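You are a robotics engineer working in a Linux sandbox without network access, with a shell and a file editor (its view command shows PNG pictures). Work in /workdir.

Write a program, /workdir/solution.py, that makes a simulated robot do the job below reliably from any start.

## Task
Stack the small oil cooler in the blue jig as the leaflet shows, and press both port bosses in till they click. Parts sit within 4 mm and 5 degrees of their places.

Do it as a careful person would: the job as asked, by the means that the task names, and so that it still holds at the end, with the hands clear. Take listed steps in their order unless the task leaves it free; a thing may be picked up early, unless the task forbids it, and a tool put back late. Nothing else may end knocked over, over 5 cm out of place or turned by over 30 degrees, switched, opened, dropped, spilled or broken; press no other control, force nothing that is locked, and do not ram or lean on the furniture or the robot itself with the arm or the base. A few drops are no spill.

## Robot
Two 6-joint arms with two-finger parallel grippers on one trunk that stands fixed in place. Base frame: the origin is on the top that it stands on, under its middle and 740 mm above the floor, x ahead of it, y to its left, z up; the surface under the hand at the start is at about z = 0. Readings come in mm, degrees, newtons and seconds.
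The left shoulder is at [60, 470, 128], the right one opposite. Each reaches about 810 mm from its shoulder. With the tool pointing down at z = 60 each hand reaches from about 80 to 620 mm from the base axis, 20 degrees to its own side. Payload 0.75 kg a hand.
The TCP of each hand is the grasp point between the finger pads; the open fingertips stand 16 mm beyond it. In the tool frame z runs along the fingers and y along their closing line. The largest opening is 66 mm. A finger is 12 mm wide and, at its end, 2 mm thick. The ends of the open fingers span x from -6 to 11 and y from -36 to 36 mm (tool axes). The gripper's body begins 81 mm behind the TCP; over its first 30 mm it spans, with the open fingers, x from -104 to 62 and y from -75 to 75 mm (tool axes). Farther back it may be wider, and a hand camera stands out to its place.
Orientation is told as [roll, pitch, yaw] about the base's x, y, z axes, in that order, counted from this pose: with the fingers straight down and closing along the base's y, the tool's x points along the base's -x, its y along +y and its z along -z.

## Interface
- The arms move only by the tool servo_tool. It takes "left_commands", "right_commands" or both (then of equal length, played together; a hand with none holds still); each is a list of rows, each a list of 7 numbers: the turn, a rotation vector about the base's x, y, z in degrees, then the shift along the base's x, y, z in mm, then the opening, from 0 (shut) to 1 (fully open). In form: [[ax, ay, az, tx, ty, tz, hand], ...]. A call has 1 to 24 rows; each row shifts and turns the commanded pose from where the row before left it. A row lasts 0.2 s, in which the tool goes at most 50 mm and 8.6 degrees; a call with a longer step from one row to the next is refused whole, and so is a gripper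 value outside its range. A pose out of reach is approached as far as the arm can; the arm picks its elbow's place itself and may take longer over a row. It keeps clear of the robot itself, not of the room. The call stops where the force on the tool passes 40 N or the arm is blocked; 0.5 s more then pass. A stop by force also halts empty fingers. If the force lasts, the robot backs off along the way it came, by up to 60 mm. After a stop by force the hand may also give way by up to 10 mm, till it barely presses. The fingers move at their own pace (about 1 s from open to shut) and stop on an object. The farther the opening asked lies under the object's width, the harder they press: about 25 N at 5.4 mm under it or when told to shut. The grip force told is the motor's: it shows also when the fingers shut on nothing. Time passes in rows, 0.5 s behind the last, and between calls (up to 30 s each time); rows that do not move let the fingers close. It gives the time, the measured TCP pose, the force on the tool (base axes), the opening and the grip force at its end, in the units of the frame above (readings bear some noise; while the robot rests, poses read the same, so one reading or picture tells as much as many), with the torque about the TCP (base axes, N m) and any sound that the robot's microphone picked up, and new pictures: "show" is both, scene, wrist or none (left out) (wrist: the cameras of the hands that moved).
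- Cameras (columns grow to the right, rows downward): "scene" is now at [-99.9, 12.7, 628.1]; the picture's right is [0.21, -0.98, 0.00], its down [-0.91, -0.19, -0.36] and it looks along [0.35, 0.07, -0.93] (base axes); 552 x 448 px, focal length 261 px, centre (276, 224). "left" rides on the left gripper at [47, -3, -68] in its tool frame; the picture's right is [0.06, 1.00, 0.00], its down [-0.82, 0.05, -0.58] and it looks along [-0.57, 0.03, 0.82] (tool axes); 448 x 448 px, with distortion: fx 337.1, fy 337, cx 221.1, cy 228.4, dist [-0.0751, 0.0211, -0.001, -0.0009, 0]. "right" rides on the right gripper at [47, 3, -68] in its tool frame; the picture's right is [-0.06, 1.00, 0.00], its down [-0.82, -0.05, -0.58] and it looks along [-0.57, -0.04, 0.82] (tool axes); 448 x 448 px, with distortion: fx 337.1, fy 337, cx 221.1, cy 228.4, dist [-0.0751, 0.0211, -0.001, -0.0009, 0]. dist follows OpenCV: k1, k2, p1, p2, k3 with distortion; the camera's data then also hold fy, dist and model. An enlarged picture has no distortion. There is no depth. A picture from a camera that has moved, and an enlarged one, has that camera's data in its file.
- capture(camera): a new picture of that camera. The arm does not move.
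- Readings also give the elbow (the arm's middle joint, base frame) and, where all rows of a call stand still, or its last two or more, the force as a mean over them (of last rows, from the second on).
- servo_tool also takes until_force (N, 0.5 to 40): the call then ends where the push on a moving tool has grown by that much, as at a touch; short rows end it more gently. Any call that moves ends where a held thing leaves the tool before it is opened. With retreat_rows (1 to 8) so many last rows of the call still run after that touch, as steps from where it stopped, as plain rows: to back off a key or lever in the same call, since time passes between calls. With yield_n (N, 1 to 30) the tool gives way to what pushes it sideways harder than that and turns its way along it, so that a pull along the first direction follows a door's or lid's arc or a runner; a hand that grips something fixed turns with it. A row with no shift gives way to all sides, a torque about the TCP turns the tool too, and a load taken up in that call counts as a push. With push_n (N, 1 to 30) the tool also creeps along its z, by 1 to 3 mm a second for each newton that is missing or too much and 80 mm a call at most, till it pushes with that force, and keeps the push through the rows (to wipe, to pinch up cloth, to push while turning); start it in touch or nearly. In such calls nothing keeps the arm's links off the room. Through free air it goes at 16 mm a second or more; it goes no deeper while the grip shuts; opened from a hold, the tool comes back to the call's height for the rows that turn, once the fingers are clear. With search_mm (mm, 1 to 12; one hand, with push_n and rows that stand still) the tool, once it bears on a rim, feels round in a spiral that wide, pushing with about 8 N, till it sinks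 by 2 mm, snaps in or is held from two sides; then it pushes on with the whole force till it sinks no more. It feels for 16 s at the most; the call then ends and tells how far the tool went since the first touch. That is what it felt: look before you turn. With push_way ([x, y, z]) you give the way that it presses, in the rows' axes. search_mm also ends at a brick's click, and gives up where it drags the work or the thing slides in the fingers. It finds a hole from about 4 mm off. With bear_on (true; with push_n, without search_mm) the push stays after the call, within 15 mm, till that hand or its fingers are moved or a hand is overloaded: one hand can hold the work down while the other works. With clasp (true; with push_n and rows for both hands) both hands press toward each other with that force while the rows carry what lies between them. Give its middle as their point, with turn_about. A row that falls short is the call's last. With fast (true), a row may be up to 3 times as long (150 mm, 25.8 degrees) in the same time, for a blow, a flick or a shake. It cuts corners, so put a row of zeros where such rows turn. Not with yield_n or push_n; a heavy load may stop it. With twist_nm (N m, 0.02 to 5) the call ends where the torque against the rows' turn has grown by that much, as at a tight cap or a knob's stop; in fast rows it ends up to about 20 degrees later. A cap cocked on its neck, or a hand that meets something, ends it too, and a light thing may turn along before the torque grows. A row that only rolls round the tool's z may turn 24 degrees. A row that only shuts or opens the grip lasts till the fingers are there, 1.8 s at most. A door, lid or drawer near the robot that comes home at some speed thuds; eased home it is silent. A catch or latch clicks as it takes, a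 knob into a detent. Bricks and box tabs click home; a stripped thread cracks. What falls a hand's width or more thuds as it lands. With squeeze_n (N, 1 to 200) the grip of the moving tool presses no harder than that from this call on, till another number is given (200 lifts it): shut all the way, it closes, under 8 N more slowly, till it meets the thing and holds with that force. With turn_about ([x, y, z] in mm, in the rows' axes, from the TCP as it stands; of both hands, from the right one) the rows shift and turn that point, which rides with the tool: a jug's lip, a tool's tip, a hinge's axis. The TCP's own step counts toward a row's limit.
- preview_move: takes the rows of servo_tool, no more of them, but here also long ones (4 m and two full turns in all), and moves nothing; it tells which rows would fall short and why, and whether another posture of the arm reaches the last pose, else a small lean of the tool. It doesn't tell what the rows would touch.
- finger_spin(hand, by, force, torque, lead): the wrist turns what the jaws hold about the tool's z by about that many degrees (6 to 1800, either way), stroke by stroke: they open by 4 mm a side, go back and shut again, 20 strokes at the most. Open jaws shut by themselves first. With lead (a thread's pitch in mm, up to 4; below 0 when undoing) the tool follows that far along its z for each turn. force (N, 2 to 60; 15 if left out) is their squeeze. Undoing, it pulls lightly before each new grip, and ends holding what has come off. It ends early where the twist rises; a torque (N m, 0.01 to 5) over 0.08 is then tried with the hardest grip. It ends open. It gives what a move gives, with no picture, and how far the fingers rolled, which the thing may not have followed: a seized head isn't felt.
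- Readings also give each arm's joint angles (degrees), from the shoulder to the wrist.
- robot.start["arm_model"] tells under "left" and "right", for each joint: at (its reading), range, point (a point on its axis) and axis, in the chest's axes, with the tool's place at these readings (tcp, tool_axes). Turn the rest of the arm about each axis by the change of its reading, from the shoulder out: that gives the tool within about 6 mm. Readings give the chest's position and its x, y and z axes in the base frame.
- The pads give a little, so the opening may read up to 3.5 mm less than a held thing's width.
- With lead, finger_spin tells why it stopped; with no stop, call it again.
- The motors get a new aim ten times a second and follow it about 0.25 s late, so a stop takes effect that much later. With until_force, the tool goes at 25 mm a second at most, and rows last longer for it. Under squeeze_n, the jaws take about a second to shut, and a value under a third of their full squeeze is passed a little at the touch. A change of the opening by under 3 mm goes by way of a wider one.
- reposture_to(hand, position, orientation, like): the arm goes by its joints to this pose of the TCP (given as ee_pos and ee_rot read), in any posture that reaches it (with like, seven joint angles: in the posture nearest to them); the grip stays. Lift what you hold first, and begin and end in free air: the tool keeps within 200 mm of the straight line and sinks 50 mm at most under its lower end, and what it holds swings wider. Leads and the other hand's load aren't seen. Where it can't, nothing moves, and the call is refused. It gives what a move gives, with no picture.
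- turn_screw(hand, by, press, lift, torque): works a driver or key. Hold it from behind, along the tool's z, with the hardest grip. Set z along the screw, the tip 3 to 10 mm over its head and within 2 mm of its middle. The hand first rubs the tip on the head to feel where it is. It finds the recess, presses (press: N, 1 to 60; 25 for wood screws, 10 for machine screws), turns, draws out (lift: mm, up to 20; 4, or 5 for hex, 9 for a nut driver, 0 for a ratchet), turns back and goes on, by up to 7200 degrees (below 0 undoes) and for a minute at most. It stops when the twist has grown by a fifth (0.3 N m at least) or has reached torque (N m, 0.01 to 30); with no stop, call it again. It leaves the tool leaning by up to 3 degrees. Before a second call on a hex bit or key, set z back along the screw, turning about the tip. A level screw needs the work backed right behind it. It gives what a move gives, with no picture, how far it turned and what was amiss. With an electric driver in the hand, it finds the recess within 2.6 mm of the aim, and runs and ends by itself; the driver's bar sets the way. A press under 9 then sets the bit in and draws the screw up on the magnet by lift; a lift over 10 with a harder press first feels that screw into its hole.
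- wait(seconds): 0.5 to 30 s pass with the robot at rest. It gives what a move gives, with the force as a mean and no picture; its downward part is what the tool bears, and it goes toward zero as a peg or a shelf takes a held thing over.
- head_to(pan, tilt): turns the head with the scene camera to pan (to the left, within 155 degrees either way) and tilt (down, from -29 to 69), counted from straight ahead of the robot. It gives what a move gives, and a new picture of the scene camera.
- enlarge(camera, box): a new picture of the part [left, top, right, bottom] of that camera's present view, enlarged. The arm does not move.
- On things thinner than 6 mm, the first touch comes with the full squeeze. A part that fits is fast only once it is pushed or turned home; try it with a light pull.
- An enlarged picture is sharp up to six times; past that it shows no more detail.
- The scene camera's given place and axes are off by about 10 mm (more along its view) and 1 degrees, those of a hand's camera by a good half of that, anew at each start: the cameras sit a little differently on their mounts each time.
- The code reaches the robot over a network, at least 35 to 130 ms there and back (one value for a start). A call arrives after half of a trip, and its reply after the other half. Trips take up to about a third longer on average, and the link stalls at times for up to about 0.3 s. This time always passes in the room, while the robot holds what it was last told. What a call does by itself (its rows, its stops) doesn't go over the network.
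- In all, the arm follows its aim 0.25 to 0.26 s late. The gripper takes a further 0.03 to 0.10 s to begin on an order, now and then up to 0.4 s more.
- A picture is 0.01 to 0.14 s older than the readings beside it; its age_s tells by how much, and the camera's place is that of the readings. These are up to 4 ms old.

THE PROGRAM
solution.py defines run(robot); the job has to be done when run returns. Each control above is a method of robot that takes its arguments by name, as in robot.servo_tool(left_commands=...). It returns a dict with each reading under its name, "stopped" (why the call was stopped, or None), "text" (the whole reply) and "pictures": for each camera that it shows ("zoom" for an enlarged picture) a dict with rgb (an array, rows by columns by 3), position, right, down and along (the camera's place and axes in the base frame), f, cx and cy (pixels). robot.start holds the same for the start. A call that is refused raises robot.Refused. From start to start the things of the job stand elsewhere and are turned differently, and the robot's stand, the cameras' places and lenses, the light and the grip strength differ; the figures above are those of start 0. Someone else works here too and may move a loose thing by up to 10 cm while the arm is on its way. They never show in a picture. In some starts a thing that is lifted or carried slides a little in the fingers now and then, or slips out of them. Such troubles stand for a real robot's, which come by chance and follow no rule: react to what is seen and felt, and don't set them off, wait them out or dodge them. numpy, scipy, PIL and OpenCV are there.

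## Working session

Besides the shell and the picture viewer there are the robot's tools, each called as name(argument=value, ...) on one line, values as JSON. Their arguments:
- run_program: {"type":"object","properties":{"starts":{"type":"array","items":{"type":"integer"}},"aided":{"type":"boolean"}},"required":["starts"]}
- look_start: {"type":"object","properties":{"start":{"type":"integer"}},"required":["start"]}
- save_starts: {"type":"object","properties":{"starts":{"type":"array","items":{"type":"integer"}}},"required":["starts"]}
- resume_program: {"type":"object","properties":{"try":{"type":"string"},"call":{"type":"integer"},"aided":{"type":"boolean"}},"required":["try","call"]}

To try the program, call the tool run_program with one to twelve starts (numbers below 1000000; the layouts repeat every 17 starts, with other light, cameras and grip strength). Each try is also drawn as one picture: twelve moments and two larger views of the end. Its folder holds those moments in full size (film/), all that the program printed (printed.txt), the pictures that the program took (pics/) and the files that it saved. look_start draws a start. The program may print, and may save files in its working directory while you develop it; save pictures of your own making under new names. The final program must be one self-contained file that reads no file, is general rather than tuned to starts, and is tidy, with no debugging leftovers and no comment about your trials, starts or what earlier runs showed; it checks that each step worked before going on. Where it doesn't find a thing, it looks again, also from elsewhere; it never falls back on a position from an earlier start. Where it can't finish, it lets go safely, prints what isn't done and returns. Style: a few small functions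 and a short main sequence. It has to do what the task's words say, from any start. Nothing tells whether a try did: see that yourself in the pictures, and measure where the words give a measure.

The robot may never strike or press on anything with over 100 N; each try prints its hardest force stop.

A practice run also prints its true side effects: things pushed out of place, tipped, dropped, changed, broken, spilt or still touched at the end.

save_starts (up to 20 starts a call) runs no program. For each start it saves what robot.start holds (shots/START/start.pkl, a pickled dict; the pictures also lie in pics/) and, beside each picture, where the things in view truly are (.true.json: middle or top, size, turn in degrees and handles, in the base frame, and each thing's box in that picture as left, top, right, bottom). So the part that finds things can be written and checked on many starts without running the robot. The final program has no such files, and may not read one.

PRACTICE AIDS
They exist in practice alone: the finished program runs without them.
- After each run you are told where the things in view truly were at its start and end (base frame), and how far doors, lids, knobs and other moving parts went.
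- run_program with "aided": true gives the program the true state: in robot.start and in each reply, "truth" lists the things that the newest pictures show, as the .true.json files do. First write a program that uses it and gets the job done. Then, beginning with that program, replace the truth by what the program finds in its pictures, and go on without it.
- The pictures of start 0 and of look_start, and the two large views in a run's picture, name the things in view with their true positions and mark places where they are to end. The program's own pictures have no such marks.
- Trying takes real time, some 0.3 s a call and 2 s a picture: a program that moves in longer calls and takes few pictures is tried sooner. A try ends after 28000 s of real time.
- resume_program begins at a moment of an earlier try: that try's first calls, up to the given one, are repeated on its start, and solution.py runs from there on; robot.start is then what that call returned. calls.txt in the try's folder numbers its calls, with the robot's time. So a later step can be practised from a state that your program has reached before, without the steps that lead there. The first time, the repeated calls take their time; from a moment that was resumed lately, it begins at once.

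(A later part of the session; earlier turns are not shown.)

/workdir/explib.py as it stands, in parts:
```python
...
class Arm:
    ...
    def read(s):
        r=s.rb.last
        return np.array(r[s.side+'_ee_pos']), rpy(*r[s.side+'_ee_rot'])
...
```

View /workdir/tmp/a.png

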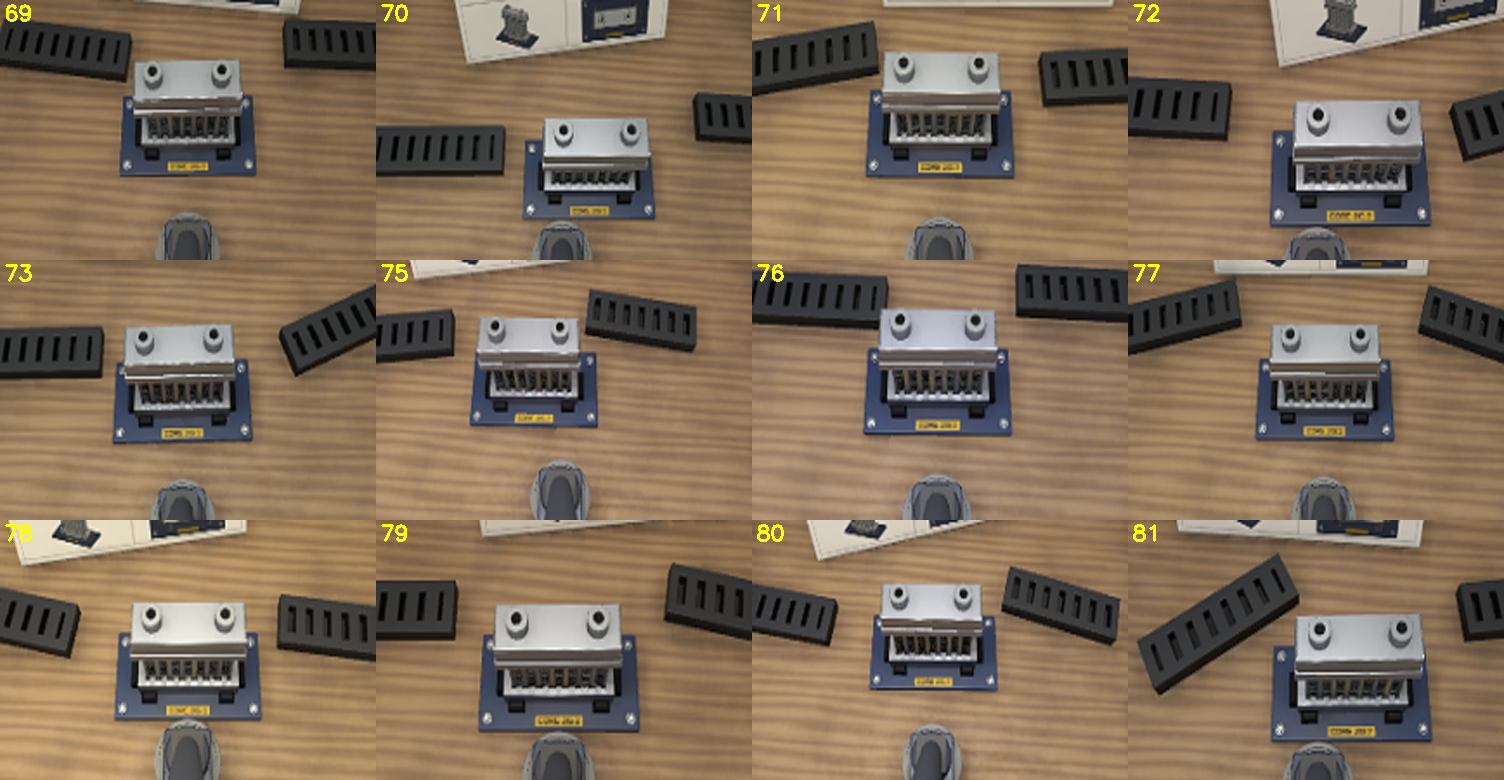

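```bash
cd /workdir && cp solution.py tmp/final_041.py && sed -n 328,720p solution.py
```

```text
# ---------------------------------------------------------------- the parts (origin: middle of the underside, x along the row)

class Shape:
    """A part's length, width and height, its outline, the solids that hide things, and the turns to look for."""

    symmetry = 180      # the least turn about z after which it fits as before

    def __init__(self, size, edges, solids=None, turns=range(0, 180, 3)):
        self.size, self.edges, self.turns = np.array(size, float), np.vstack(edges), turns
        self.solids = solids or [block(HERE, size[0] - 0.4, size[1] - 0.4, 0.2, size[2] - 0.2)]
        self.twins = [self]
        self.corners = cloud((-0.5, -0.25, 0, 0.25, 0.5), (-0.5, 0, 0.5), (0, 0.5, 1)) * size

    def outline(self, eye):
        """The edges to look for from a point nearby, in the part's own axes."""
        return self.edges

    def sharpen(self, m, view):
        """Betters a fitted pose by what the outline does not tell."""
        return m

    def shows(self, m, view, share):
        """Whether the part is there, given the share of its outline that was found."""
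        return share > 0.38


class Fin(Shape):
    """A sheet in sixteen folds; it begins and ends on the side of x that sense names."""

    def __init__(self, sense):
        high, low = np.array([(5 * sense, 18, 80), (-5 * sense, 18, 78.1)])
        cap = [line(a, a * (1, -1, 1), step=2) for a in (high, low)] + [
            line(high * (1, s, 1), low * (1, s, 1), step=1) for s in (-1, 1)]
        super().__init__((10, 36, 80), cap, [block(HERE, 9.6, 35.4, 0.1, 77.9)])
        self.sense = sense

    def outline(self, eye):
        x = 5 * np.sign(eye[0])
        return np.vstack([self.edges] + [line((x, y, 3), (x, y, 77)) for y in (-17.85, 17.85)])

    def sharpen(self, m, view):
        """Swings the strip about its top till its crests lie on the lines in the picture, be they light or dark."""
        side = np.sign(apply(inv(m), view.camera[:3, 3])[0])
        crests = np.arange(5, 71, 5) + 2.5 * (side != self.sense)
        points = cloud([5 * side], range(-12, 13, 4), (crests + [[0], [-2.5], [2.5]]).ravel())
        angles = np.arange(-4, 4, 0.05)
        swung = [m @ pose(5 * side, 0, 78, ry=angle) @ pose(-5 * side, 0, -78) for angle in angles]
        pixels = view.project(np.array([apply(n, points) for n in swung])).astype("f4")
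        light = cv2.remap(view.lab[..., 0] + view.lab[..., 2], pixels, None, cv2.INTER_LINEAR)
        crest, below, above = light.reshape(len(angles), 7, 3, -1).mean(1).transpose(1, 0, 2)
        score = abs(np.tanh((crest - (below + above) / 2) / 20).mean(1))
        return swung[score.argmax()] if score.max() > 0.45 else m

    def shows(self, m, view, share):
        """The folds look mottled from the side, where an empty gap is smooth."""
        side = np.sign(apply(inv(m), view.camera[:3, 3])[1])
        pixels = view.project(apply(m, cloud((-2, 0, 2), [18 * side], np.arange(25, 72, 1.25)))).astype("f4")
        light = cv2.remap(view.lab[..., 0], pixels.reshape(3, -1, 2), None, cv2.INTER_LINEAR)
        return share > 0.82 or np.median(abs(light[:, 2:] - light[:, :-2])) > 5


class Strip(Shape):
    """A tall, thin part with rounded long edges and bevelled ends."""

    def __init__(self, size, edges, radius, bevel):
        length, width, height = size
        super().__init__(size, edges, [block(HERE, length - 0.5, width - 2 * radius - 0.5, 2.5, height - 2.5),
                                       block(HERE, length - 2 * radius - 0.5, width - 0.5, 2.5, height - 2.5)])
        self.radius, self.bevel = radius, bevel

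    def outline(self, eye):
        height, middles = self.size[2], np.r_[self.size[:2] / 2 - self.radius, 0]
        rim = np.vstack([rectangle(0, 0, 0, *self.size[:2], ANY, 2, self.radius), circle(0, 0, 0, self.radius, ANY, 16)[1::2]])
        rim[-8:, :3] += np.sign(rim[-8:, 6:9]) * middles
        facing = np.sum(rim[:, 6:9] * (eye - rim[:, :3]), 1)
        bottom, top, shoulder = rim.copy(), rim.copy(), np.array([0, 0, 2.3 * self.bevel])
        bottom[:, :3] += np.where(facing[:, None] < 0.43 * eye[2], shoulder, -self.bevel * rim[:, 6:9])
        top[:, :3] += (0, 0, height) - np.where(facing[:, None] > 0.43 * (height - eye[2]), shoulder, self.bevel * rim[:, 6:9])
        sides = [line(middle + self.radius * out + (0, 0, 3), middle + self.radius * out + (0, 0, height - 3), out)
                 for middle in cloud((-1, 1), (-1, 1), [0]) * middles
                 for out in unit(np.cross(eye - middle, [(0, 0, 1), (0, 0, -1)])) if (out * middle >= 0).all()]
        return np.vstack([self.edges, bottom[facing > 0], top, *sides])


class Boss(Shape):
    """A thick ring on a short spigot."""

    symmetry = 20

    def __init__(self):
        super().__init__((26.4, 26.4, 24), [circle(0, 0, 24, 12.8, GREY), circle(0, 0, 24, 6.2, DARK, 16)],
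                         [block(pose(rz=turn), 23.5, 9.7, SPIGOT + 0.5, 23.4) for turn in range(0, 180, 45)]
                         + [block(pose(rz=turn), 14.8, 8.5, 0.5, SPIGOT + 1) for turn in range(0, 180, 60)], [0])

    def outline(self, eye):
        shoulder, sides = circle(0, 0, SPIGOT + 0.4, 13.2), unit(np.cross(eye, [(0, 0, 1), (0, 0, -1)]))
        below = eye[2] < 0
        edges = [circle(0, 0, 24, 12.8, n=32), circle(0, 0, 0 if below else 24, 6.2), shoulder[(shoulder[:, 6:9] @ eye > 13) | below]]
        edges += [line(13.2 * out + (0, 0, SPIGOT), 13.2 * out + (0, 0, 24), out) for out in sides]
        if eye[2] < 0.6 * np.hypot(*eye[:2]):
            spigot = circle(0, 0, 0.3, 8.9)
            edges += [line(9.2 * out, 9.2 * out + (0, 0, SPIGOT), out, step=1.5) for out in sides]
            edges += [spigot[(spigot[:, 6:9] @ eye > 0) | below]]
        return np.vstack(edges)


HERE = np.eye(4)
TUBE_SLOTS, PLATE_SLOTS = (-47.5, -28.5, -9.5, 9.5, 28.5, 47.5), (-64.5, 64.5)
FIN_GAPS, PORTS = (-57, -38, -19, 0, 19, 38, 57), (-48, 48)
RACK_TUBES, RACK_PLATES, RACK_FINS = (-75, -45, -15, 15, 45, 75), (-105, 105), (-90, -60, -30, 0, 30, 60, 90)
JIG_FLOOR, RACK_FLOOR, SLOT_DEPTH, HEADER_FLOOR, SPIGOT = 10.0, 6.0, 22.0, 8.0, 6.0
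STOPS = [(s * 86.8, 0, 12.5, 40) for s in (-1, 1)] + [(s * 62.5, t * 33.6, 25, 12.5) for s in (-1, 1) for t in (-1, 1)]


def slots(z, tube, width):
    return ([rectangle(x, 0, z, tube, width, DARK, 4) for x in TUBE_SLOTS]
            + [rectangle(x, 0, z, tube - 4, width, DARK, 4) for x in PLATE_SLOTS])


def crate(length, width, height, cue=ANY):
    return [rectangle(0, 0, height, length, width, cue, 4), rectangle(0, 0, 0, length, width, cue, 6),
            uprights(length, width, 0, height, cue, 6)]


JIG = Shape((240, 120, 24),
            [rectangle(0, 0, 9.5, 239.3, 119.3, GREY, 6), rectangle(0, 0, 1, 239.3, 119.3, DARK, 8),
             rectangle(0, -49, 10.1, 70.5, 12.3, YELLOW)]
            + [rectangle(x, y, z, a, b, DARK, 6) for x, y, a, b in STOPS for z in (10.1, 22.6)],
            [block(HERE, 238.6, 118.6, 1.3, 9)] + [block(pose(x, y), a - 0.3, b - 0.3, 10.2, 22.5) for x, y, a, b in STOPS],
            range(0, 360, 3))
TANK = Shape((160, 54, 30), [rectangle(0, 0, 30, 160, 54, GREY, 4), rectangle(0, 0, 0, 160, 54, ANY, 6),
                             *slots(30, 11.7, 39.5)])
HEADER = Shape((160, 54, 14), [rectangle(0, 0, 14, 160, 54, GREY, 4), rectangle(0, 0, 0, 160, 54, ANY, 6),
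                               rectangle(0, 0, 8, 154, 48, LIGHT, 6), *slots(8, 9.4, 37.4)],
               [block(HERE, 159.6, 53.6, 0.2, 7.8)] + [block(pose(0, s * 25.7), 159, 2, 0, 13.7) for s in (-1, 1)]
               + [block(pose(s * 78.7), 2, 53, 0, 13.7) for s in (-1, 1)])
COVER = Shape((153, 47, 32), [rectangle(0, 0, 31.7, 153, 47, GREY, 4), *crate(153, 47, 31.7)[1:],
                              *[circle(x, 0, 32, 9.6, ANY) for x in PORTS]])
SEATED_COVER = Shape(COVER.size, [line((-74, s * 23.5, 31.7), (74, s * 23.5, 31.7), step=4) for s in (-1, 1)]
                     + [circle(x, 0, 32, 9.6, DARK, 48) for x in PORTS])
BOSS = Boss()
# How a boss can rest, with its ring's middle over the origin: upright, on two rims, on its side, or upside down.
RING = np.array([0, 0, 15.0])
STANCES = UPRIGHT, ON_RIMS, ON_SIDE, UPSIDE_DOWN = [pose(z=z, ry=tilt) @ pose(*-RING)
                                                    for z, tilt in ((15, 0), (16.5, 47), (13.2, 90), (9, 180))]
TUBE = Strip((8, 36, 116), [rectangle(0, y, 116, 4, 6, DARK, 2.5, 0.8) for y in (-11, -3.65, 3.65, 11)], 3, 1)
PLATE = Strip((4, 36, 116), [rectangle(0, 0, 115.3, 4, 36, ANY, 3, 1)], 0.5, 1)
FIN, TURNED_FIN = Fin(1), Fin(-1)
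FIN.twins = TURNED_FIN.twins = [FIN, TURNED_FIN]
TUBE_RACK = Shape((250, 70, 26.5), crate(250, 70, 26.5, DARK))
FIN_RACK = Shape((219.5, 69.5, 27), crate(219.5, 69.5, 27, DARK))
STACK = Shape((160, 54, 160), crate(160, 54, 160))
WALL = Shape((2000, 100, 900), [line((-130, 50, 0), (230, 50, 0), (0, -1, 0), BROWN, 6)])      # its foot on the table
LEAN = pose(rx=-30)
LEAFLET = Shape((426, 160, 261), [moved(pose(y=-80) @ LEAN @ pose(z=151, rx=90), rectangle(0, 0, 0, 426, 302, LIGHT, 6))],
                [block(pose(y=-80) @ LEAN @ pose(y=20.5), 425, 40, 1, 301)], range(-130, -50, 2))


def joined(base, items):
    """A shape with further (shape, pose) standing in it."""
    size = np.r_[base.size[:2], max([base.size[2]] + [m[2, 3] + shape.size[2] for shape, m in items])]
    return Shape(size, [base.edges] + [moved(m, shape.edges) for shape, m in items],
                 base.solids + [s @ inv(m) for shape, m in items for s in shape.solids], base.turns)


def stock(shape, places, z=RACK_FLOOR):
    return [(shape, pose(x, 0, z)) for x in places]


# ---------------------------------------------------------------- an arm with soft, sticky joints

JOINTS = [0, 1, 3, 4, 5, 6]
FULL_GAP = 66.0
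DOWN = np.diag([-1.0, 1, -1, 1])
BAND = np.array([0.13, 1.05, 0.35, 0.14, 0.22, 0.17])       # degrees that friction holds each joint back
SCATTER = np.array([0.04, 0.1, 0.1, 0.07, 0.1, 0.1])        # degrees by which a small step of each joint may miss


class Trouble(Exception):
    """A step that did not work out."""


def between(a, b, share):
    """The pose part of the way from a to b, on a straight line."""
    step = share * offset(a, b)
    m = pose(0, 0, 0, *step[3:]) @ a
    m[:3, 3] = a[:3, 3] + step[:3]
    return m


def offset(a, b):
    """The shift and the turn, in the base's axes, that take pose a to pose b."""
    return np.r_[b[:3, 3] - a[:3, 3], twist(b @ inv(a))[3:]]


class Arm:
    """Moves the true tool, which lies off the read one by a shift and by a bias of the wrist's joints."""

    def __init__(self, robot, side):
        self.robot, self.side = robot, side
        model = robot.start["arm_model"][side]
        chest = frame(robot.start["chest position"], *robot.start["chest axes"])
        self.zero, self.limits = np.array(model["at"])[JOINTS], np.array(model["range"])[JOINTS].T
        self.points = apply(chest, model["point"])[JOINTS]
        self.axes = unit(np.array(model["axis"])[JOINTS] @ chest[:3, :3].T)
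        self.home = chest @ frame(model["tcp"], *model["tool_axes"])
        self.shift, self.bias, self.opening, self.sounds = np.zeros(3), np.zeros(6), FULL_GAP, ""
        self.friction = np.c_[np.zeros(6), BAND]
        self.doubt = np.array([np.diag([0.3, 0.12 * band]) ** 2 for band in BAND])
        self.note(robot.start)
        self.aim = self.forward(self.joints)[0]

    def forward(self, joints):
        """The read pose of the tool, and its shift and turn per degree of each joint."""
        m, axes, points = np.eye(4), [], []
        for axis, point, angle in zip(self.axes, self.points, joints - self.zero):
            axes.append(m[:3, :3] @ axis)
            points.append(apply(m, point))
            turn = pose(0, 0, 0, *(angle * axis))
            turn[:3, 3] = point - turn[:3, :3] @ point
            m = m @ turn
        m = m @ self.home
        return m, np.vstack([np.cross(axes, m[:3, 3] - points).T * DEG, np.transpose(axes)])

    def inverse(self, target, joints):
        for _ in range(20):
            m, jacobian = self.forward(joints)
            step = np.linalg.solve(jacobian, offset(m, target))
            joints = joints + step * min(1, 25 / max(abs(step).max(), 1e-9))
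            if abs(step).max() < 0.02:
                return joints
        raise Trouble(f"the {self.side} arm does not reach")

    def tool_at(self, joints):
        return pose(*self.shift) @ self.forward(joints + self.bias)[0]

    def joints_for(self, target, near=None):
        """The read joint angles that put the true tool at a pose, with the elbow up."""
        if near is None:
            wrist = apply(target, (0, 0, -200)) - self.points[0]
            heading, sense = np.arctan2(wrist[1], wrist[0]) / DEG, np.sign(self.axes[0, 2])
            near = np.array([sense * heading, 0, 80, 0, 90, sense * (heading - yaw_of(target @ DOWN))])
            return (self.joints_for(target, near) + 180) % 360 - 180
        return self.inverse(pose(*-self.shift) @ target, near + self.bias) - self.bias

    @property
    def tool(self):
        return self.tool_at(self.joints)

    def correct(self, seen, truth):
        """Learns that something fixed to the hand, or seen by it, is at truth and not at seen."""
        wanted = truth @ inv(seen) @ self.tool
        for _ in range(3):
            m, jacobian = self.forward(self.joints + self.bias)
            self.bias = self.bias + np.r_[0, 0, 0, np.linalg.solve(jacobian[3:, 3:], offset(m, wanted)[3:])]
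        self.shift = self.shift + offset(self.tool, wanted)[:3]

    def note(self, reply):
        read = pose(*reply[self.side + "_ee_pos"])
        read[:3, :3] = Rotation.from_euler("xyz", reply[self.side + "_ee_rot"], degrees=True).as_matrix()
        self.reply, self.gap = reply, reply[self.side + "_finger_gap"]
        self.joints = self.inverse(read @ DOWN, np.array(reply[self.side + "_joint angles"])[JOINTS])

    def row(self, step):
        return [*map(float, np.roll(step, 3)), float(self.opening / FULL_GAP)]

    def play(self, aims, **options):
        """Sends the motors through these aims; tells whether they ran to the end."""
        rows = []
        for aim in aims:
            step = offset(self.aim, aim)
            parts = int(max(np.linalg.norm(step[:3]) / 49, np.linalg.norm(step[3:]) / 8.5)) + 1
            rows += [self.row(step / parts)] * parts
            self.aim = aim
        for i in range(0, len(rows), 24):
            self.note(self.robot.servo_tool(**{self.side + "_commands": rows[i:i + 24]}, **options))
            self.sounds += str(self.reply.get("heard", ""))
            if self.reply["stopped"] or "out of reach" in self.reply["text"]:
                self.aim = self.forward(self.joints)[0]
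                self.doubt[:, 0, 0] += 0.5
                return False
        return True

    def drive(self, track, free=True):
        """Runs through joint angles, each joint led by its friction, and takes most of the lead off at the end."""
        sag, band = self.friction.T
        before, aims, way, travel = self.joints, [], np.zeros(6), 0
        for joints in track:
            step = joints - before
            turned = np.where(abs(step) > 0.004, np.sign(step), way)
            if not aims and turned[:3].any():
                aims.append(before + sag + band * turned)
            way, before, travel = turned, joints, travel + abs(step).max()
            aims.append(joints + sag + band * way)
        aims += [aims[-1], before + sag + 0.4 * band * way]
        if not self.play([self.forward(aim)[0] for aim in aims]):
            raise Trouble(f"the {self.side} arm did not get there: {self.reply['stopped'] or 'out of reach'}")
        if free:
            self.learn(before - self.joints, way, travel)

    def learn(self, lag, way, travel):
        """Updates each moved joint's sag and friction from how far it fell short."""
        self.doubt[:, 0, 0] += (SCATTER * min(0.8 + 0.1 * travel, 4)) ** 2
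        for j in np.flatnonzero(way):
            row = np.array([1, way[j]])
            gain = self.doubt[j] @ row / (row @ self.doubt[j] @ row + SCATTER[j] ** 2)
            self.friction[j] += gain * np.clip(lag[j], -1, 1)
            self.doubt[j] += np.diag([0, (0.01 * BAND[j]) ** 2]) - np.outer(gain, row @ self.doubt[j])

    def straight(self, target, speed, joints=None):
        """The joint angles, a row apart, along a straight line to a true pose; speed is in mm/s."""
        track = [self.joints if joints is None else joints]
        start = self.tool_at(track[0])
        step = offset(start, target)
        rows = int(5 * max(np.linalg.norm(step[:3]), 5 * np.linalg.norm(step[3:])) / speed) + 1
        for share in np.linspace(0, 1, rows + 1)[1:]:
            track.append(self.joints_for(between(start, target, share), track[-1]))
        return track[1:]

    def follow(self, track, free=True):
        """Drives along a track, easing into its end."""
        last = track[-1] - (track[-2] if len(track) > 1 else self.joints)
        if abs(last).max() > 0.7:
            track = track[:-1] + [track[-1] - share * last for share in (0.35, 0.1, 0)]
        self.drive(track, free)

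    def move(self, target, speed=120, free=True):
        self.follow(self.straight(target, speed), free)

    def approach(self, target, speed, free=True):
        """Moves toward a possible touch; close to its base, where the arm is stiff, it goes slower."""
        reach = np.linalg.norm((self.tool[:3, 3] - self.points[0])[:2])
        self.move(target, min(speed, reach ** 2 / 1300), free)

    def settle(self, target, point=(0, 0, 0), allowed=(0.6, 0.6, 1.5, 0.7, 0.7, 0.7), tries=6):
        """Nudges the fewest joints till a point of the tool is within the allowed shift and turn of its place."""
        for _ in range(tries):
            tool, jacobian = self.tool, self.forward(self.joints + self.bias)[1]
            error = offset(tool @ pose(*point), target @ pose(*point)) / allowed
            if abs(error).max() < 1:
                break
            jacobian[:3] += np.cross(jacobian[3:].T * DEG, tool[:3, :3] @ point).T
            jacobian /= np.array(allowed)[:, None]
            steps = [used * (np.linalg.pinv(jacobian * used) @ error) for used in itertools.product((0, 1), repeat=6)]
            self.drive([self.joints + min(steps, key=lambda step: np.sum((error - jacobian @ step) ** 2)
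                                          + np.sum((jacobian * SCATTER * (step != 0)) ** 2))])

    def grip(self, opening):
        self.opening = opening
        self.play([self.aim])


# ---------------------------------------------------------------- finding things

def level(m, z=0.0):
    return pose(m[0, 3], m[1, 3], z, rz=yaw_of(m))


def locate(shape, guess, views, span, turn, solids=(), spread=(3, 1, 1), cell=1.5, count=2, lifts=(0,)):
    """The best fit (share, pose) of a shape within span (mm) and turn (degrees) of a guess."""
    z = shape.edges[:, 2].mean()
    reach = np.hypot(*abs(shape.edges[:, :2]).max(0))
    step = min(8, 1.5 * cell / reach / DEG)
    turns = step * np.arange(-round(turn / step), round(turn / step) + 1) if len(shape.turns) > 1 else [0]
    fits = []
    for lift in lifts:
        start = pose(z=lift) @ guess
        plan = Plan(views, start[:2, 3], span + reach + np.ptp(shape.edges[:, 2]) + 5, start[2, 3] + z, cell, solids)
        fits += plan.search(shape.edges, start, span, turns, shape.solids, count, 6)

    def worth(found):
        return found[0] - 0.006 * max(0, np.linalg.norm((found[1] - guess)[:2, 3]) - 25)

    return max((refine(shape.edges, start, views, solids, shape.solids, (9, 9, *spread, 4), blur=1.6 * cell)[1::-1]
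                for _, start in sorted(fits, key=worth, reverse=True)[:count + 1]), key=worth)


def scan(shape, views, solids):
    """The likeliest places (share, pose) of a shape anywhere on the table."""
    low = shape.edges[shape.edges[:, 2] < 56]
    reach, found, starts = np.hypot(*shape.size[:2]) / 2, [], []
    for middle in itertools.product((300, 560) if shape is LEAFLET else (40, 300), (-390, -130, 130, 390)):
        plan = Plan(views, middle, 160 + reach, low[:, 2].mean(), 3 if reach > 50 else 1.5, solids)
        found += plan.search(low, pose(*middle), 135, shape.turns, shape.solids, 3, 25)
    for _, m in sorted(found, key=lambda fit: -fit[0]):
        if all(np.linalg.norm(m[:3, 3] - other[:3, 3]) > 22 for other in starts):
            starts.append(m)
    fits = [locate(shape, m, views, 22, 4, solids, (8, 1.5, 1.5), count=1) for m in starts[:7]]
    seen = [len(views[-1].sight(moved(m, shape.edges), solids)[0]) / len(shape.edges) for _, m in fits]
    return [(share * min(1, part / 0.4), m) for (share, m), part in zip(fits, seen)]


def is_tipped(m):
```

```bash
cd /workdir && sed -n 720,900p solution.py; echo ......; sed -n '/^# ---------------------------------------------------------------- choosing grasps/,/^# ---------------------------------------------------------------- looking and picking/p' solution.py
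```

```text
def is_tipped(m):
    return m[2, 2] < 0.9


def thinned(edges, flat):
    """Leaves out the samples that crowd on others where they show."""
    kept = []
    for i, point in enumerate(flat):
        if (np.linalg.norm(flat[kept] - point, axis=1) > 1.6).all():
            kept.append(i)
    return edges[kept]


def locate_boss(view, middle, stance, solids, turns=(0,)):
    """The best fit (share, level pose under it) of a boss in a stance, within 35 mm of a point."""
    plan, own = Plan([view], middle, 70, 14, 1.0, solids), [s @ inv(stance) for s in BOSS.solids]

    def outline(m):
        edges = moved(stance, BOSS.outline(apply(inv(m @ stance), plan.eye)))
        edges = edges[~hidden(edges[:, :3], apply(inv(m), plan.eye), own)]
        return thinned(edges, plan.onto(apply(m, edges[:, :3])))

    def weight(m):
        """Less for a boss that is partly hidden, or that is no greyer than what is around it."""
        inside = apply(m @ stance, np.vstack([circle(0, 0, z, 9.7, n=12)[:, :3] for z in (9, 15, 21)]))
        around = apply(m, circle(0, 0, 14, 26)[:, :3])
        seen = len(view.sight(moved(m, outline(m)), solids)[0]) / len(outline(m))
        return seen * (1 if view.tint(inside) < 0.7 * view.tint(around) else 0.6)

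    starts = [start for m in (pose(*middle[:2], rz=turn) for turn in turns)
              for start in plan.search(outline(m), m, 35, [0], own, 1 if len(turns) > 1 else 8, 6)]
    starts = sorted(starts, key=lambda start: -start[0] * weight(start[1]))[:4]
    fits = [refine(outline(m), m, [view], solids, own, (4, 4, 6, 1, 1, 8)) for _, m in starts]
    return max(((share * weight(m), m) for m, share, _ in fits), key=lambda found: found[0])


def overlap(shape, m, other, n):
    """Whether the middle strip of one footprint runs into another footprint."""
    strip = np.outer(np.linspace(-0.25, 0.25, 7), (shape.size[0], 0, 0))
    return (abs(apply(inv(level(n)) @ level(m), strip)[:, :2]) < other.size[:2] / 2).all(1).any()


# ---------------------------------------------------------------- a hand with its camera

TIP, PAD = np.array([3.0, 0, 16]), np.array([3.0, 0, 11])
BODY = np.vstack([cloud((-20, -7, 7, 20), np.linspace(-76, 76, 9), (-68, -100)),                # rail
                  cloud((30, 40, 51, 62), (-9, 9), (-72, -84, -95)),                            # camera
                  cloud(np.linspace(-108, -50, 6), (-23, 0, 23), (-85, -110, -135)),            # housing opposite it
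                  cloud((-35, 0, 35), (-35, 0, 35), np.linspace(-120, -240, 7))])               # wrist


def finger_edges(gap):
    """The fingers' outline as their camera sees it, in the tool's axes."""
    edges = []
    for s in (-1, 1):
        near, outer, far = np.array([(8, s * gap / 2, 16), (8, s * (gap / 2 + 1.5), 16), (-1.9, s * gap / 2, 16)])
        edges += [line(outer, outer + (5.15, s * 11.7, -26), (0, s, 1), DARK, 1.5),
                  line(far, far + (-9.45, s * 2.65, -26), (-1, 0, 0), DARK, 1.5), line(near, far, (0, 0, 1), DARK, 1)]
    return np.vstack(edges)


def finger_solids(gap):
    return [np.array([[0, 0, 1, -16.5], [0, 0, -1, -70], [1, 0, 0.3, -13.3], [-1, 0, 0.4, -8.9],
                      [0, -s, 0, gap / 2 - 0.3], [0, s, 0.5, -gap / 2 - 10]]) for s in (-1, 1)]


def body_solids(gap):
    return ([block(HERE, 46, 156, -102, -66), block(pose(50), 26, 22, -97, -70), block(pose(-64), 92, 50, -137, -83),
             block(HERE, 72, 72, -260, -100)] + [block(pose(y=s * (gap / 2 + 13)), 62, 24, -66, -33) for s in (-1, 1)])


def finger_points(gap):
    g = gap / 2
    return np.vstack([cloud((-2, 8), (-g - 2, g + 2), [16]), cloud((-12, 0, 14), (-g - 14, -g - 2, g + 2, g + 14), [-10]),
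                      cloud((-30, -15, 0, 15, 30), (-g - 23, -g - 3, g + 3, g + 23), (-35, -55))])


class Hand(Arm):
    """An arm with its camera's pose in the tool (eye) and the thing that it holds, at the pose hold in the tool."""

    def __init__(self, robot, side, wall):
        super().__init__(robot, side)
        self.lens, self.wall = View(robot.start["pictures"][side]), wall
        self.eye = inv(self.tool) @ self.lens.camera
        self.thing, self.hold, self.place, self.fixes, self.parked = None, None, None, {}, False

    @property
    def load(self):
        """The pose of the held thing."""
        return self.tool @ self.hold

    def grips(self, thing):
        return abs(self.gap - thing.shape.size[1] + 1) < 4

    def lens_at(self, tool):
        """The camera as it would be aimed from a pose of the tool."""
        self.lens.camera = tool @ self.eye
        return self.lens

    def view(self, points=None):
        """A picture of the hand's camera, enlarged to some points if these are given."""
        lens = self.lens_at(self.tool)
        if points is None:
            return View(self.robot.capture(camera=self.side)["pictures"][self.side], lens.camera)
        return View(self.robot.enlarge(camera=self.side, box=lens.box(points))["pictures"]["zoom"], lens.camera)

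    def solids(self, whole=False):
        """The fingers, or the whole gripper, as things that hide others."""
        gap, back = self.gap + (2 if self.thing else 0), inv(self.tool)
        return [s @ back for s in finger_solids(gap) + (body_solids(gap) if whole else [])]

    def find_fingers(self):
        """Measures where the camera sits on the gripper, from the open fingers in its picture."""
        view, edges = self.view(), finger_edges(self.gap)
        view.camera = self.eye
        fits = [refine(edges, pose(*start), [view], spread=(8, 8, 8, 0.3, 0.3, 0.3), prior=HERE, blur=3)
                for start in cloud((-6, 0, 6), (-6, 0, 6), (-6, 6))]
        m, share, _ = max(fits, key=lambda found: found[1])
        if share > 0.75:
            self.eye = inv(m) @ self.eye
        return share > 0.75

    def work_at(self, place):
        """Takes up the corrections and the sag that were last found at this place; tells whether there are any."""
        self.place = place
        if place in self.fixes:
            self.shift, self.bias, self.friction[:, 0] = self.fixes[place]
        return place in self.fixes

    def correct(self, seen, truth):
        super().correct(seen, truth)
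        self.fixes[self.place] = self.shift, self.bias, self.friction[:, 0].copy()

    def outside(self):
        """Points on the gripper and on what it holds, in the tool's axes."""
        if not self.thing:
            return np.vstack([BODY, finger_points(self.opening)])
        return np.vstack([BODY, finger_points(self.gap), apply(self.hold, self.thing.shape.corners)])


# ---------------------------------------------------------------- the bench as the head camera sees it

BASES = np.array([(60, -470), (60, 470)])
FEET = [block(pose(*base), a, a, 0, z) for base in BASES for a, z in ((190, 12), (130, 160))]
PLINTH = [(161, 490, 8), (161, 428, 8), (102, 369, 0), (16, 369, 0), (-31, 416, 0)]      # the left base plate's inner rim
PLINTHS = Shape((200, 980, 8), [line(a, b, np.cross((0, 0, side), b - a), DARK, 5) for side in (1, -1)
                                for rim in [np.array(PLINTH) * (1, side, 1)] for a, b in zip(rim, rim[1:])])
TRUNK_FOOT = block(HERE, 105, 105, 0, 30)
ROBOT = [*FEET, TRUNK_FOOT, block(HERE, 60, 60, 0, 900)]


class Thing:
    """A part with its last known pose; one that stands in a rack or in the jig keeps its pose within that."""

    def __init__(self, name, shape, local=None, rack=None):
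        self.name, self.shape, self.local, self.rack = name, shape, local, rack
        self.home = rack, local     # where it was taken from
        self.spot = np.zeros(3)     # where it was last
        self.tried = []             # the ways of taking it that have not got it anywhere

    @property
    def pose(self):
        return self.rack.pose @ self.local if self.rack else self.local

    def lay(self, m, rack=None):
        self.local, self.rack = inv(rack.pose) @ m if rack else m, rack
        self.spot = self.spot if m is None else m[:3, 3]

    def solids(self):
        return [s @ inv(self.pose) for s in self.shape.solids]

    def outline(self, view):
        return moved(self.pose, self.shape.outline(apply(inv(self.pose), view.camera[:3, 3])))


class Bench:
    def __init__(self, robot):
        self.robot, self.levelling = robot, HERE
        self.jig, self.leaflet = Thing("jig", JIG), Thing("leaflet", LEAFLET)
        self.wall = Thing("wall", WALL, pose(330, BASES[0, 1] - 150))       # taken to be close by till it is seen
        self.tank, self.header, self.cover = Thing("lower tank", TANK), Thing("header plate", HEADER), Thing("upper tank", COVER)
......
# ---------------------------------------------------------------- choosing grasps and routes

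# Where the pads may take each part, (along its length, height); the first is the best.
GRIPS = {TANK: [(0, 17), (-22, 17), (22, 17)], HEADER: [(0, 9), (-22, 9), (22, 9)], COVER: [(0, 18), (-18, 18), (18, 18)],
         BOSS: [(0, 17)], TUBE: [(0, 76), (0, 91), (0, 106)], PLATE: [(0, 76), (0, 91), (0, 106)], FIN: [(0, 73)],
         TURNED_FIN: [(0, 73)]}
PITCHES, LEANS = (0, 10, 20, 30, 40, -10, -20), (0, -5, 5)
TIPPED_PITCHES = -115, -90, -70, -55, -40, -35, -20, 20, 35, 45, 50, 55, 70, 90, 115
MARGINS = (14, 0), (7, 60), (2, 120)       # room to the edge of the arm's reach, and what it costs to have no more
UPPER_ARM = 300.0

# A part, the hand and the grasp for it, the hand's pitch and its lean as it grips, the part's turn in its seat,
# and a height from which it can come down there.
Way = namedtuple("Way", "thing hand grasp pitch lean turn height")
# One way to hold a part at a place: the part's turn, the hand's lean, and the postures above the place and at it.
Station = namedtuple("Station", "cost turn lean high low")


def clearance(points, obstacles):
    planes = np.array(obstacles)
    return (planes[..., :3] @ points.T + planes[..., 3:]).max(1).min()


def leeway(hand, joints):
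    """Degrees to the nearest joint limit; a stretched elbow, a straight wrist and the wall count as limits."""
    heading, lean = np.sign(hand.axes[0, 2]) * joints[0], joints[1]
    top = apply(pose(*hand.points[1], rz=heading) @ pose(ry=lean), [(0, 0, UPPER_ARM)])
    return min((joints - hand.limits[0]).min(), (hand.limits[1] - joints).min(), joints[2] - 32, joints[4] - 15,
               (clearance(top, hand.wall.solids()) - 22) / 4)


def posture(hand, tool):
    """The joint angles for a pose, or None where it is not well in reach."""
    try:
        joints = hand.joints_for(tool)
    except Trouble:
        return None
    return joints if leeway(hand, joints) > 6 else None


def sweep(stops, step):
    """Postures at even steps from the first of some through the others."""
    return [q for a, b in zip(stops, stops[1:])
            for q in np.linspace(a, b, int(abs((b - a) / (1, 1, 1.3, 1.8, 1.8, 1.8)).max() / step) + 2)[1:]]


def robot_allows(hand, aims):
    """Asks the robot whether it would go through these read poses without meeting itself."""
    rows = [hand.row(offset(a, b)) for a, b in zip([hand.aim] + aims, aims)]
    return "would fall short" not in hand.robot.preview_move(**{hand.side + "_commands": rows})["text"]


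def back_off(hand):
    """Steps up and away from the edge of what the robot allows."""
    for shift in sorted(cloud(range(-30, 31, 15), range(-30, 31, 15), [25]), key=np.linalg.norm):
        aim = pose(*shift) @ hand.aim
        if robot_allows(hand, [aim] + [pose(*around) @ aim for around in cloud(*[(-11, 11)] * 3)]):
            hand.play([aim])
            return


def above(hand, joints):
    """A posture higher up, and farther from the shoulder if it has to be; as a list of one or none."""
    tool = hand.tool_at(joints)
    outward = unit((tool[:3, 3] - hand.points[0]) * (1, 1, 0))
    found = [posture(hand, pose(*shift * outward[:2], 80) @ tool) for shift in (0, 40, 80, -40)]
    return [q for q in found if q is not None][:1]


def folded(joints):
    """The posture, on the same heading, in which the arm swings over the work and past the trunk."""
    return np.array([joints[0], -11, 93, 0, 96, joints[5]])


def routes(bench, hand, start, goal):
    """Ways from one posture to another, those first that keep arm, hand and load clear of everything."""
    middles = [], [folded(start)], [folded(goal)], [folded((start + goal) / 2)], [folded(start), folded(goal)]
    vias = [sum(parts, []) for parts in itertools.product(([], above(hand, start)), middles, ([], above(hand, goal)))]
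    points, obstacles = hand.outside(), ROBOT + bench.solids()

    def cost(stops):
        track = sweep(stops, 3)
        room = np.array([min(clearance(apply(hand.tool_at(q), points), obstacles), 3 * leeway(hand, q)) for q in track])
        return 0.15 * len(track) + 2 * (14 - room.min()).clip(0) + 0.1 * (30 - room).clip(0).sum()

    return sorted([[start, *via, goal] for via in vias], key=cost)


def travel(bench, hand, tool):
    """Takes the hand through free air to a pose."""
    hand.parked = False
    for stops in routes(bench, hand, hand.joints, hand.joints_for(tool)):
        track = sweep(stops, 4.0)
        if robot_allows(hand, [hand.forward(q)[0] for q in track[::-1][::len(track) // 20 + 1][::-1]]):
            return hand.follow([hand.joints + 0.4 * (track[0] - hand.joints)] + track)
    raise Trouble(f"the {hand.side} arm has no way there")


def opening_for(shape):
    return min(FULL_GAP, shape.size[1] + 18)


def lift_for(thing):
    """How far a part is lifted before it is carried off."""
    return 139.0 if thing.rack else 65.0


def blindness(hand, shape, place, grasp, edges, solids):
    """From 0 to 1, how little of some edges the hand's camera sees past a part that it holds at a place."""
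    own = [s @ inv(place @ grasp) for s in finger_solids(shape.size[1])] + [s @ inv(place) for s in shape.solids]
    return max(0, 1 - len(hand.lens_at(place @ grasp).sight(edges, own + solids)[0]) / 100)


def stations(hand, shape, place, grasp, rise, obstacles, leans=(0,), slant=False):
    """The stations for a part in a grasp at a place, the best first."""
    found, fingers = [], finger_points(opening_for(shape))
    for turn, lean in itertools.product(range(0, 360, shape.symmetry), leans):
        tool = place @ pose(rz=turn) @ grasp @ leaning(lean)
        body = min(clearance(apply(tool, BODY), obstacles), clearance(apply(tool, BODY), ROBOT) + 7,
                   apply(tool, BODY)[:, 2].min() - 8)
        tips = clearance(apply(tool, fingers), ROBOT + obstacles)
        low = posture(hand, tool) if body > 7 and tips > 2 and apply(tool, fingers)[:, 2].min() > 0 else None
        high = posture(hand, backed(tool, rise, slant)) if low is not None else None
        if high is not None:
            tight = max(0, 20 - min(leeway(hand, low), leeway(hand, high))) + max(0, low[2] - 145)
            cost = max(0, 25 - body) + 2 * max(0, 12 - tips) + tight + abs(low[5]) / 30 + 3 * abs(lean)
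            found.append(Station(cost, turn, lean, high, low))
    return sorted(found)


def leaning(angle):
    """A sideways lean of the tool about its pads; a part that is gripped so straightens up between them."""
    return pose(*PAD, rx=angle) @ pose(*-PAD)


def reachable(hand, high, low, margin):
    """Whether the robot would take the hand to a station, with some margin to all sides."""
    shifts = margin * np.array([(1, 0), (0, 1), (-1, 0), (0, -1)])
    around = [posture(hand, pose(*shift, -margin / 3) @ hand.tool_at(low)) for shift in shifts]
    if any(q is None for q in around):
        return False
    aims = [hand.forward(q)[0] for q in sweep([hand.joints, folded(hand.joints), folded(high), high], 30)[-16:]]
    return robot_allows(hand, aims + [pose(*shift) @ aims[-1] for shift in shifts] + [hand.forward(q)[0] for q in around])


def choose(bench, hands, things, seat, entry):
    """Picks one of some like parts, and the hand and the grasp by which it gets to a seat; None if there is no way.

    A seat with no entry is a spot on the table, for which awkward grasps will do as well.
    """
    shape, near = things[0].shape, [t for t in bench.group(bench.jig) if t not in things]
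    height = max([t.pose[2, 3] + t.shape.size[2] for t in near] + [seat[2, 3]]) + 18
    grips, pitches, leans = GRIPS[shape], PITCHES, LEANS
    if not entry:
        grips = grips + [(x, grips[0][1]) for x in (-42, 42, -62, 62) if shape is not BOSS]
        height, pitches, leans = seat[2, 3] + lift_for(things[0]), pitches + (50, -30), leans + (-12, 12)
        pitches = TIPPED_PITCHES if is_tipped(things[0].pose) else pitches
    elif shape is BOSS:
        pitches = [pitch for pitch in pitches if pitch > -20]       # held so, it would tip as it is pressed
    flip = pose(*RING, ry=180) @ pose(*-RING) if things[0].pose[2, 2] < -0.9 else HERE
    marks, solids, ways = moved(bench.jig.pose, bench.outline(bench.jig).edges), bench.solids(*things), []
    for hand, pitch, (rank, (x, z)) in itertools.product(hands, pitches, enumerate(grips)):
        grasp = flip @ pose(x, 0, z, ry=-pitch) @ DOWN @ pose(*-PAD)
        hand.work_at(bench.jig)
        ends = stations(hand, shape, seat, grasp, height - seat[2, 3], solids)
        if entry:
            ends = sorted(end._replace(cost=end.cost + 45 * blindness(
                hand, shape, seat @ pose(z=entry + 4, rz=end.turn), grasp, marks, solids)) for end in ends)
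        for thing in things if ends else []:
            hand.work_at(thing.rack or thing)
            starts = stations(hand, shape, thing.pose, grasp, lift_for(thing), bench.solids(thing), leans, not thing.rack)
            failures = sum((way.hand is hand) * (0.5 + (way.pitch == pitch)) for way in thing.tried)
            cost = abs(pitch - 4) * 0.6 + 4 * rank + 5 * hand.parked + 5 * failures ** 2
            ways += [(cost + a.cost + b.cost + risk, margin, a, b, Way(thing, hand, grasp, pitch, a.lean, b.turn, height))
                     for a in starts[:8] for b in ends[:4] for margin, risk in MARGINS]
    verdicts = {}
    for _, margin, start, end, way in sorted(ways, key=lambda way: way[0]):
        for station in end, start:
            if (id(station), margin) not in verdicts:
                verdicts[id(station), margin] = reachable(way.hand, station.high, station.low, margin)
            if not verdicts[id(station), margin]:
                break
        else:
            way.thing.local = way.thing.local @ pose(rz=start.turn)
            return way
    return None


# ---------------------------------------------------------------- looking and picking
```

```bash
cd /workdir && cat > tmp/unused.py <<'E'
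import ast,re,collections
s=open('/workdir/solution.py').read(); t=ast.parse(s)
names=set()
for n in ast.walk(t):
    if isinstance(n,(ast.FunctionDef,ast.ClassDef)): names.add(n.name)
for n in t.body:
    if isinstance(n,ast.Assign):
        for x in ast.walk(n):
            if isinstance(x,ast.Name) and isinstance(x.ctx,ast.Store): names.add(x.id)
for k in sorted(names):
    if len(re.findall(r'\b'+k+r'\b',s))<2: print('unused',k)
for f in ast.walk(t):
    if isinstance(f,ast.FunctionDef):
        st={x.id for x in ast.walk(f) if isinstance(x,ast.Name) and isinstance(x.ctx,ast.Store)}|{a.arg for a in f.args.args}
        ld={x.id for x in ast.walk(f) if isinstance(x,ast.Name) and isinstance(x.ctx,ast.Load)}
        u=st-ld-{'_','self'}
        if u: print(f.name,u)
print(max(len(l) for l in s.splitlines()), sum(len(l)>130 for l in s.splitlines()))
E
python3 tmp/unused.py; grep -l "pop" runs/03[5-9]_*/log.txt runs/040*/log.txt; grep -h "trouble" runs/039*/log.txt runs/040*/log.txt | sed 's/^[0-9]* //' | sort | uniq -c | sort -rn
```

```text
unused ON_RIMS
unused run
unused stock
outline {'eye'}
sharpen {'view'}
shows {'m', 'view'}
134 3
runs/035_start20/log.txt
runs/039_start51/log.txt
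      5 !! trouble the left hand does not see the boss 1 where it was
      5 !! trouble no hand can take the tube 2 to its place
      3 !! trouble the right hand gets no view of the boss 1
      1 !! trouble the right hand does not see the upper tank where it was
      1 !! trouble the right hand does not see the header plate where it was
      1 !! trouble the left arm did not get there: stopped in row 10 (left hand): the held thing left the tool; the commanded pose is now the measured one
      1 !! trouble the boss 1 does not go in
```

```bash
cd /workdir && for f in runs/*/log.txt; do awk -v f=$f '/==/{p=$0} /left the tool|has left the fingers|has fallen/{print f, substr(p,1,50), "|", substr($0,1,70)}' $f; done | cut -c6-190 | head -60; ls runs | wc -l
```

```text
027_start15/log.txt 515 == header plate right -0.0 [0. 0. 9.] 0 180 15 | 534 !! stopped in row 9 (right hand): the held thing left the tool; th
027_start15/log.txt 515 == header plate right -0.0 [0. 0. 9.] 0 180 15 | 534 !! trouble the right arm did not get there: stopped in row 9 (righ
028_start1/log.txt 850 == boss 2 left -20.0 [ 0.  0. 17.] 0 260 196.0 | 864 !! stopped in row 10 (left hand): the held thing left the tool; th
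028_start1/log.txt 850 == boss 2 left -20.0 [ 0.  0. 17.] 0 260 196.0 | 864 !! trouble the left arm did not get there: stopped in row 10 (left
028_start13/log.txt 666 == boss 2 left 20.0 [ 0.  0. 17.] 0 200 178.00 | 682 !! stopped in row 10 (left hand): the held thing left the tool; th
028_start13/log.txt 666 == boss 2 left 20.0 [ 0.  0. 17.] 0 200 178.00 | 682 !! trouble the left arm did not get there: stopped in row 10 (left
030_start13/log.txt 107 == boss 2 left 10.0 [ 0.  0. 17.] 0 180 68.0 | 123 !! stopped in row 10 (left hand): the held thing left the tool; th
030_start13/log.txt 107 == boss 2 left 10.0 [ 0.  0. 17.] 0 180 68.0 | 123 !! trouble the left arm did not get there: stopped in row 10 (left
031_start0/log.txt 60 == upper tank right -0.0 [ 0.  0. 18.] 0 0 42.0 | 74 !! stopped in row 10 (right hand): the held thing left the tool; th
031_start0/log.txt 60 == upper tank right -0.0 [ 0.  0. 18.] 0 0 42.0 | 74 !! trouble the right arm did not get there: stopped in row 10 (righ
032_start13/log.txt 293 == aside left boss 1 -40.0 [ 0.  0. 17.] 0 [ 2 | 305 !! stopped in row 8 (left hand): the held thing left the tool; the
032_start13/log.txt 293 == aside left boss 1 -40.0 [ 0.  0. 17.] 0 [ 2 | 305 !! trouble the left arm did not get there: stopped in row 8 (left 
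033_start17/log.txt 704 == boss 1 left -10.0 [ 0.  0. 17.] 0 220 196.0 | 720 !! stopped in row 10 (left hand): the held thing left the tool; th
033_start17/log.txt 704 == boss 1 left -10.0 [ 0.  0. 17.] 0 220 196.0 | 720 !! trouble the left arm did not get there: stopped in row 10 (left
036_start34/log.txt 357 == fin strip 1 right 20.0 [ 0.  0. 73.] 0 180  | 469 !! trouble the fin strip 1 has fallen
036_start34/log.txt 357 == fin strip 1 right 20.0 [ 0.  0. 73.] 0 180  | 475 !! trouble the fin strip 1 has fallen
036_start34/log.txt 357 == fin strip 1 right 20.0 [ 0.  0. 73.] 0 180  | 481 !! trouble the fin strip 1 has fallen
036_start34/log.txt 357 == fin strip 1 right 20.0 [ 0.  0. 73.] 0 180  | 487 !! trouble the fin strip 1 has fallen
036_start38/log.txt 623 == upper tank right 10.0 [-18.   0.  18.] 0 0  | 641 !! stopped in row 13 (right hand): the held thing left the tool; t
036_start38/log.txt 623 == upper tank right 10.0 [-18.   0.  18.] 0 0  | 641 !! trouble the right arm did not get there: stopped in row 13 (rig
039_start53/log.txt 36 == lower tank left 0.0 [ 0.  0. 17.] 0 0 42.0 | 53 !! stopped in row 10 (left hand): the held thing left the tool; the
039_start53/log.txt 36 == lower tank left 0.0 [ 0.  0. 17.] 0 0 42.0 | 53 !! trouble the left arm did not get there: stopped in row 10 (left 
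154
```

```bash
cd /workdir && grep -n "stock(" src/*.py; head -12 src/a_geom.py; cat ed.py; cat build.py; awk 'length>130{print FILENAME": "FNR": "$0}' src/[a-w]*.py
```

```text
src/c_parts.py:168:def stock(shape, places, z=RACK_FLOOR):
import copy
import itertools
from collections import namedtuple

import cv2
import numpy as np
from scipy.spatial.transform import Rotation

cv2.setNumThreads(1)
DEG = np.pi / 180


def sub(f,a,b,n=1):
    p='/workdir/src/'+f; s=open(p).read(); assert a in s,(f,a); open(p,'w').write(s.replace(a,b,n))
def swap(f,name,new):
    """replace a def (top-level or method) by new text"""
    import re
    p='/workdir/src/'+f; s=open(p).read()
    m=re.search(r'^( *)def '+name+r'\(',s,re.M); assert m,(f,name); ind=len(m.group(1))
    lines=s[m.start():].split('\n'); k=1
    while k<len(lines) and (not lines[k].strip() or len(lines[k])-len(lines[k].lstrip())>ind): k+=1
    while not lines[k-1].strip(): k-=1
    open(p,'w').write(s[:m.start()]+'\n'.join(([new.strip('\n')] if new.strip() else [])+lines[k if new.strip() else k+(1 if ind else 2):]))
import sys,glob
parts=sorted(glob.glob('/workdir/src/[a-w]_*.py'))+[f'/workdir/src/{p}.py' for p in sys.argv[1:]]
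open('/workdir/solution.py','w').write(''.join(open(p).read() for p in parts))
src/c_parts.py: 100:         edges = [circle(0, 0, 24, 12.8, n=32), circle(0, 0, 0 if below else 24, 6.2), shoulder[(shoulder[:, 6:9] @ eye > 13) | below]]
src/g_bench.py: 110:         fits = [(*locate_boss(view, boss.spot + shift, stance, solids, range(0, 360, 12 if abs(stance[2, 2]) < 0.9 else 360)), stance)
src/i_act.py: 127:             m, share, left = fit(moved(inv(pads), shape.outline(eye)), guess, view, solids, [s @ pads for s in shape.solids], spread)
src/j_main.py: 52:             note('== aside', way.hand.side, thing.name, way.pitch, apply(way.grasp, PAD), way.lean, twist(thing.pose), twist(spot))
```

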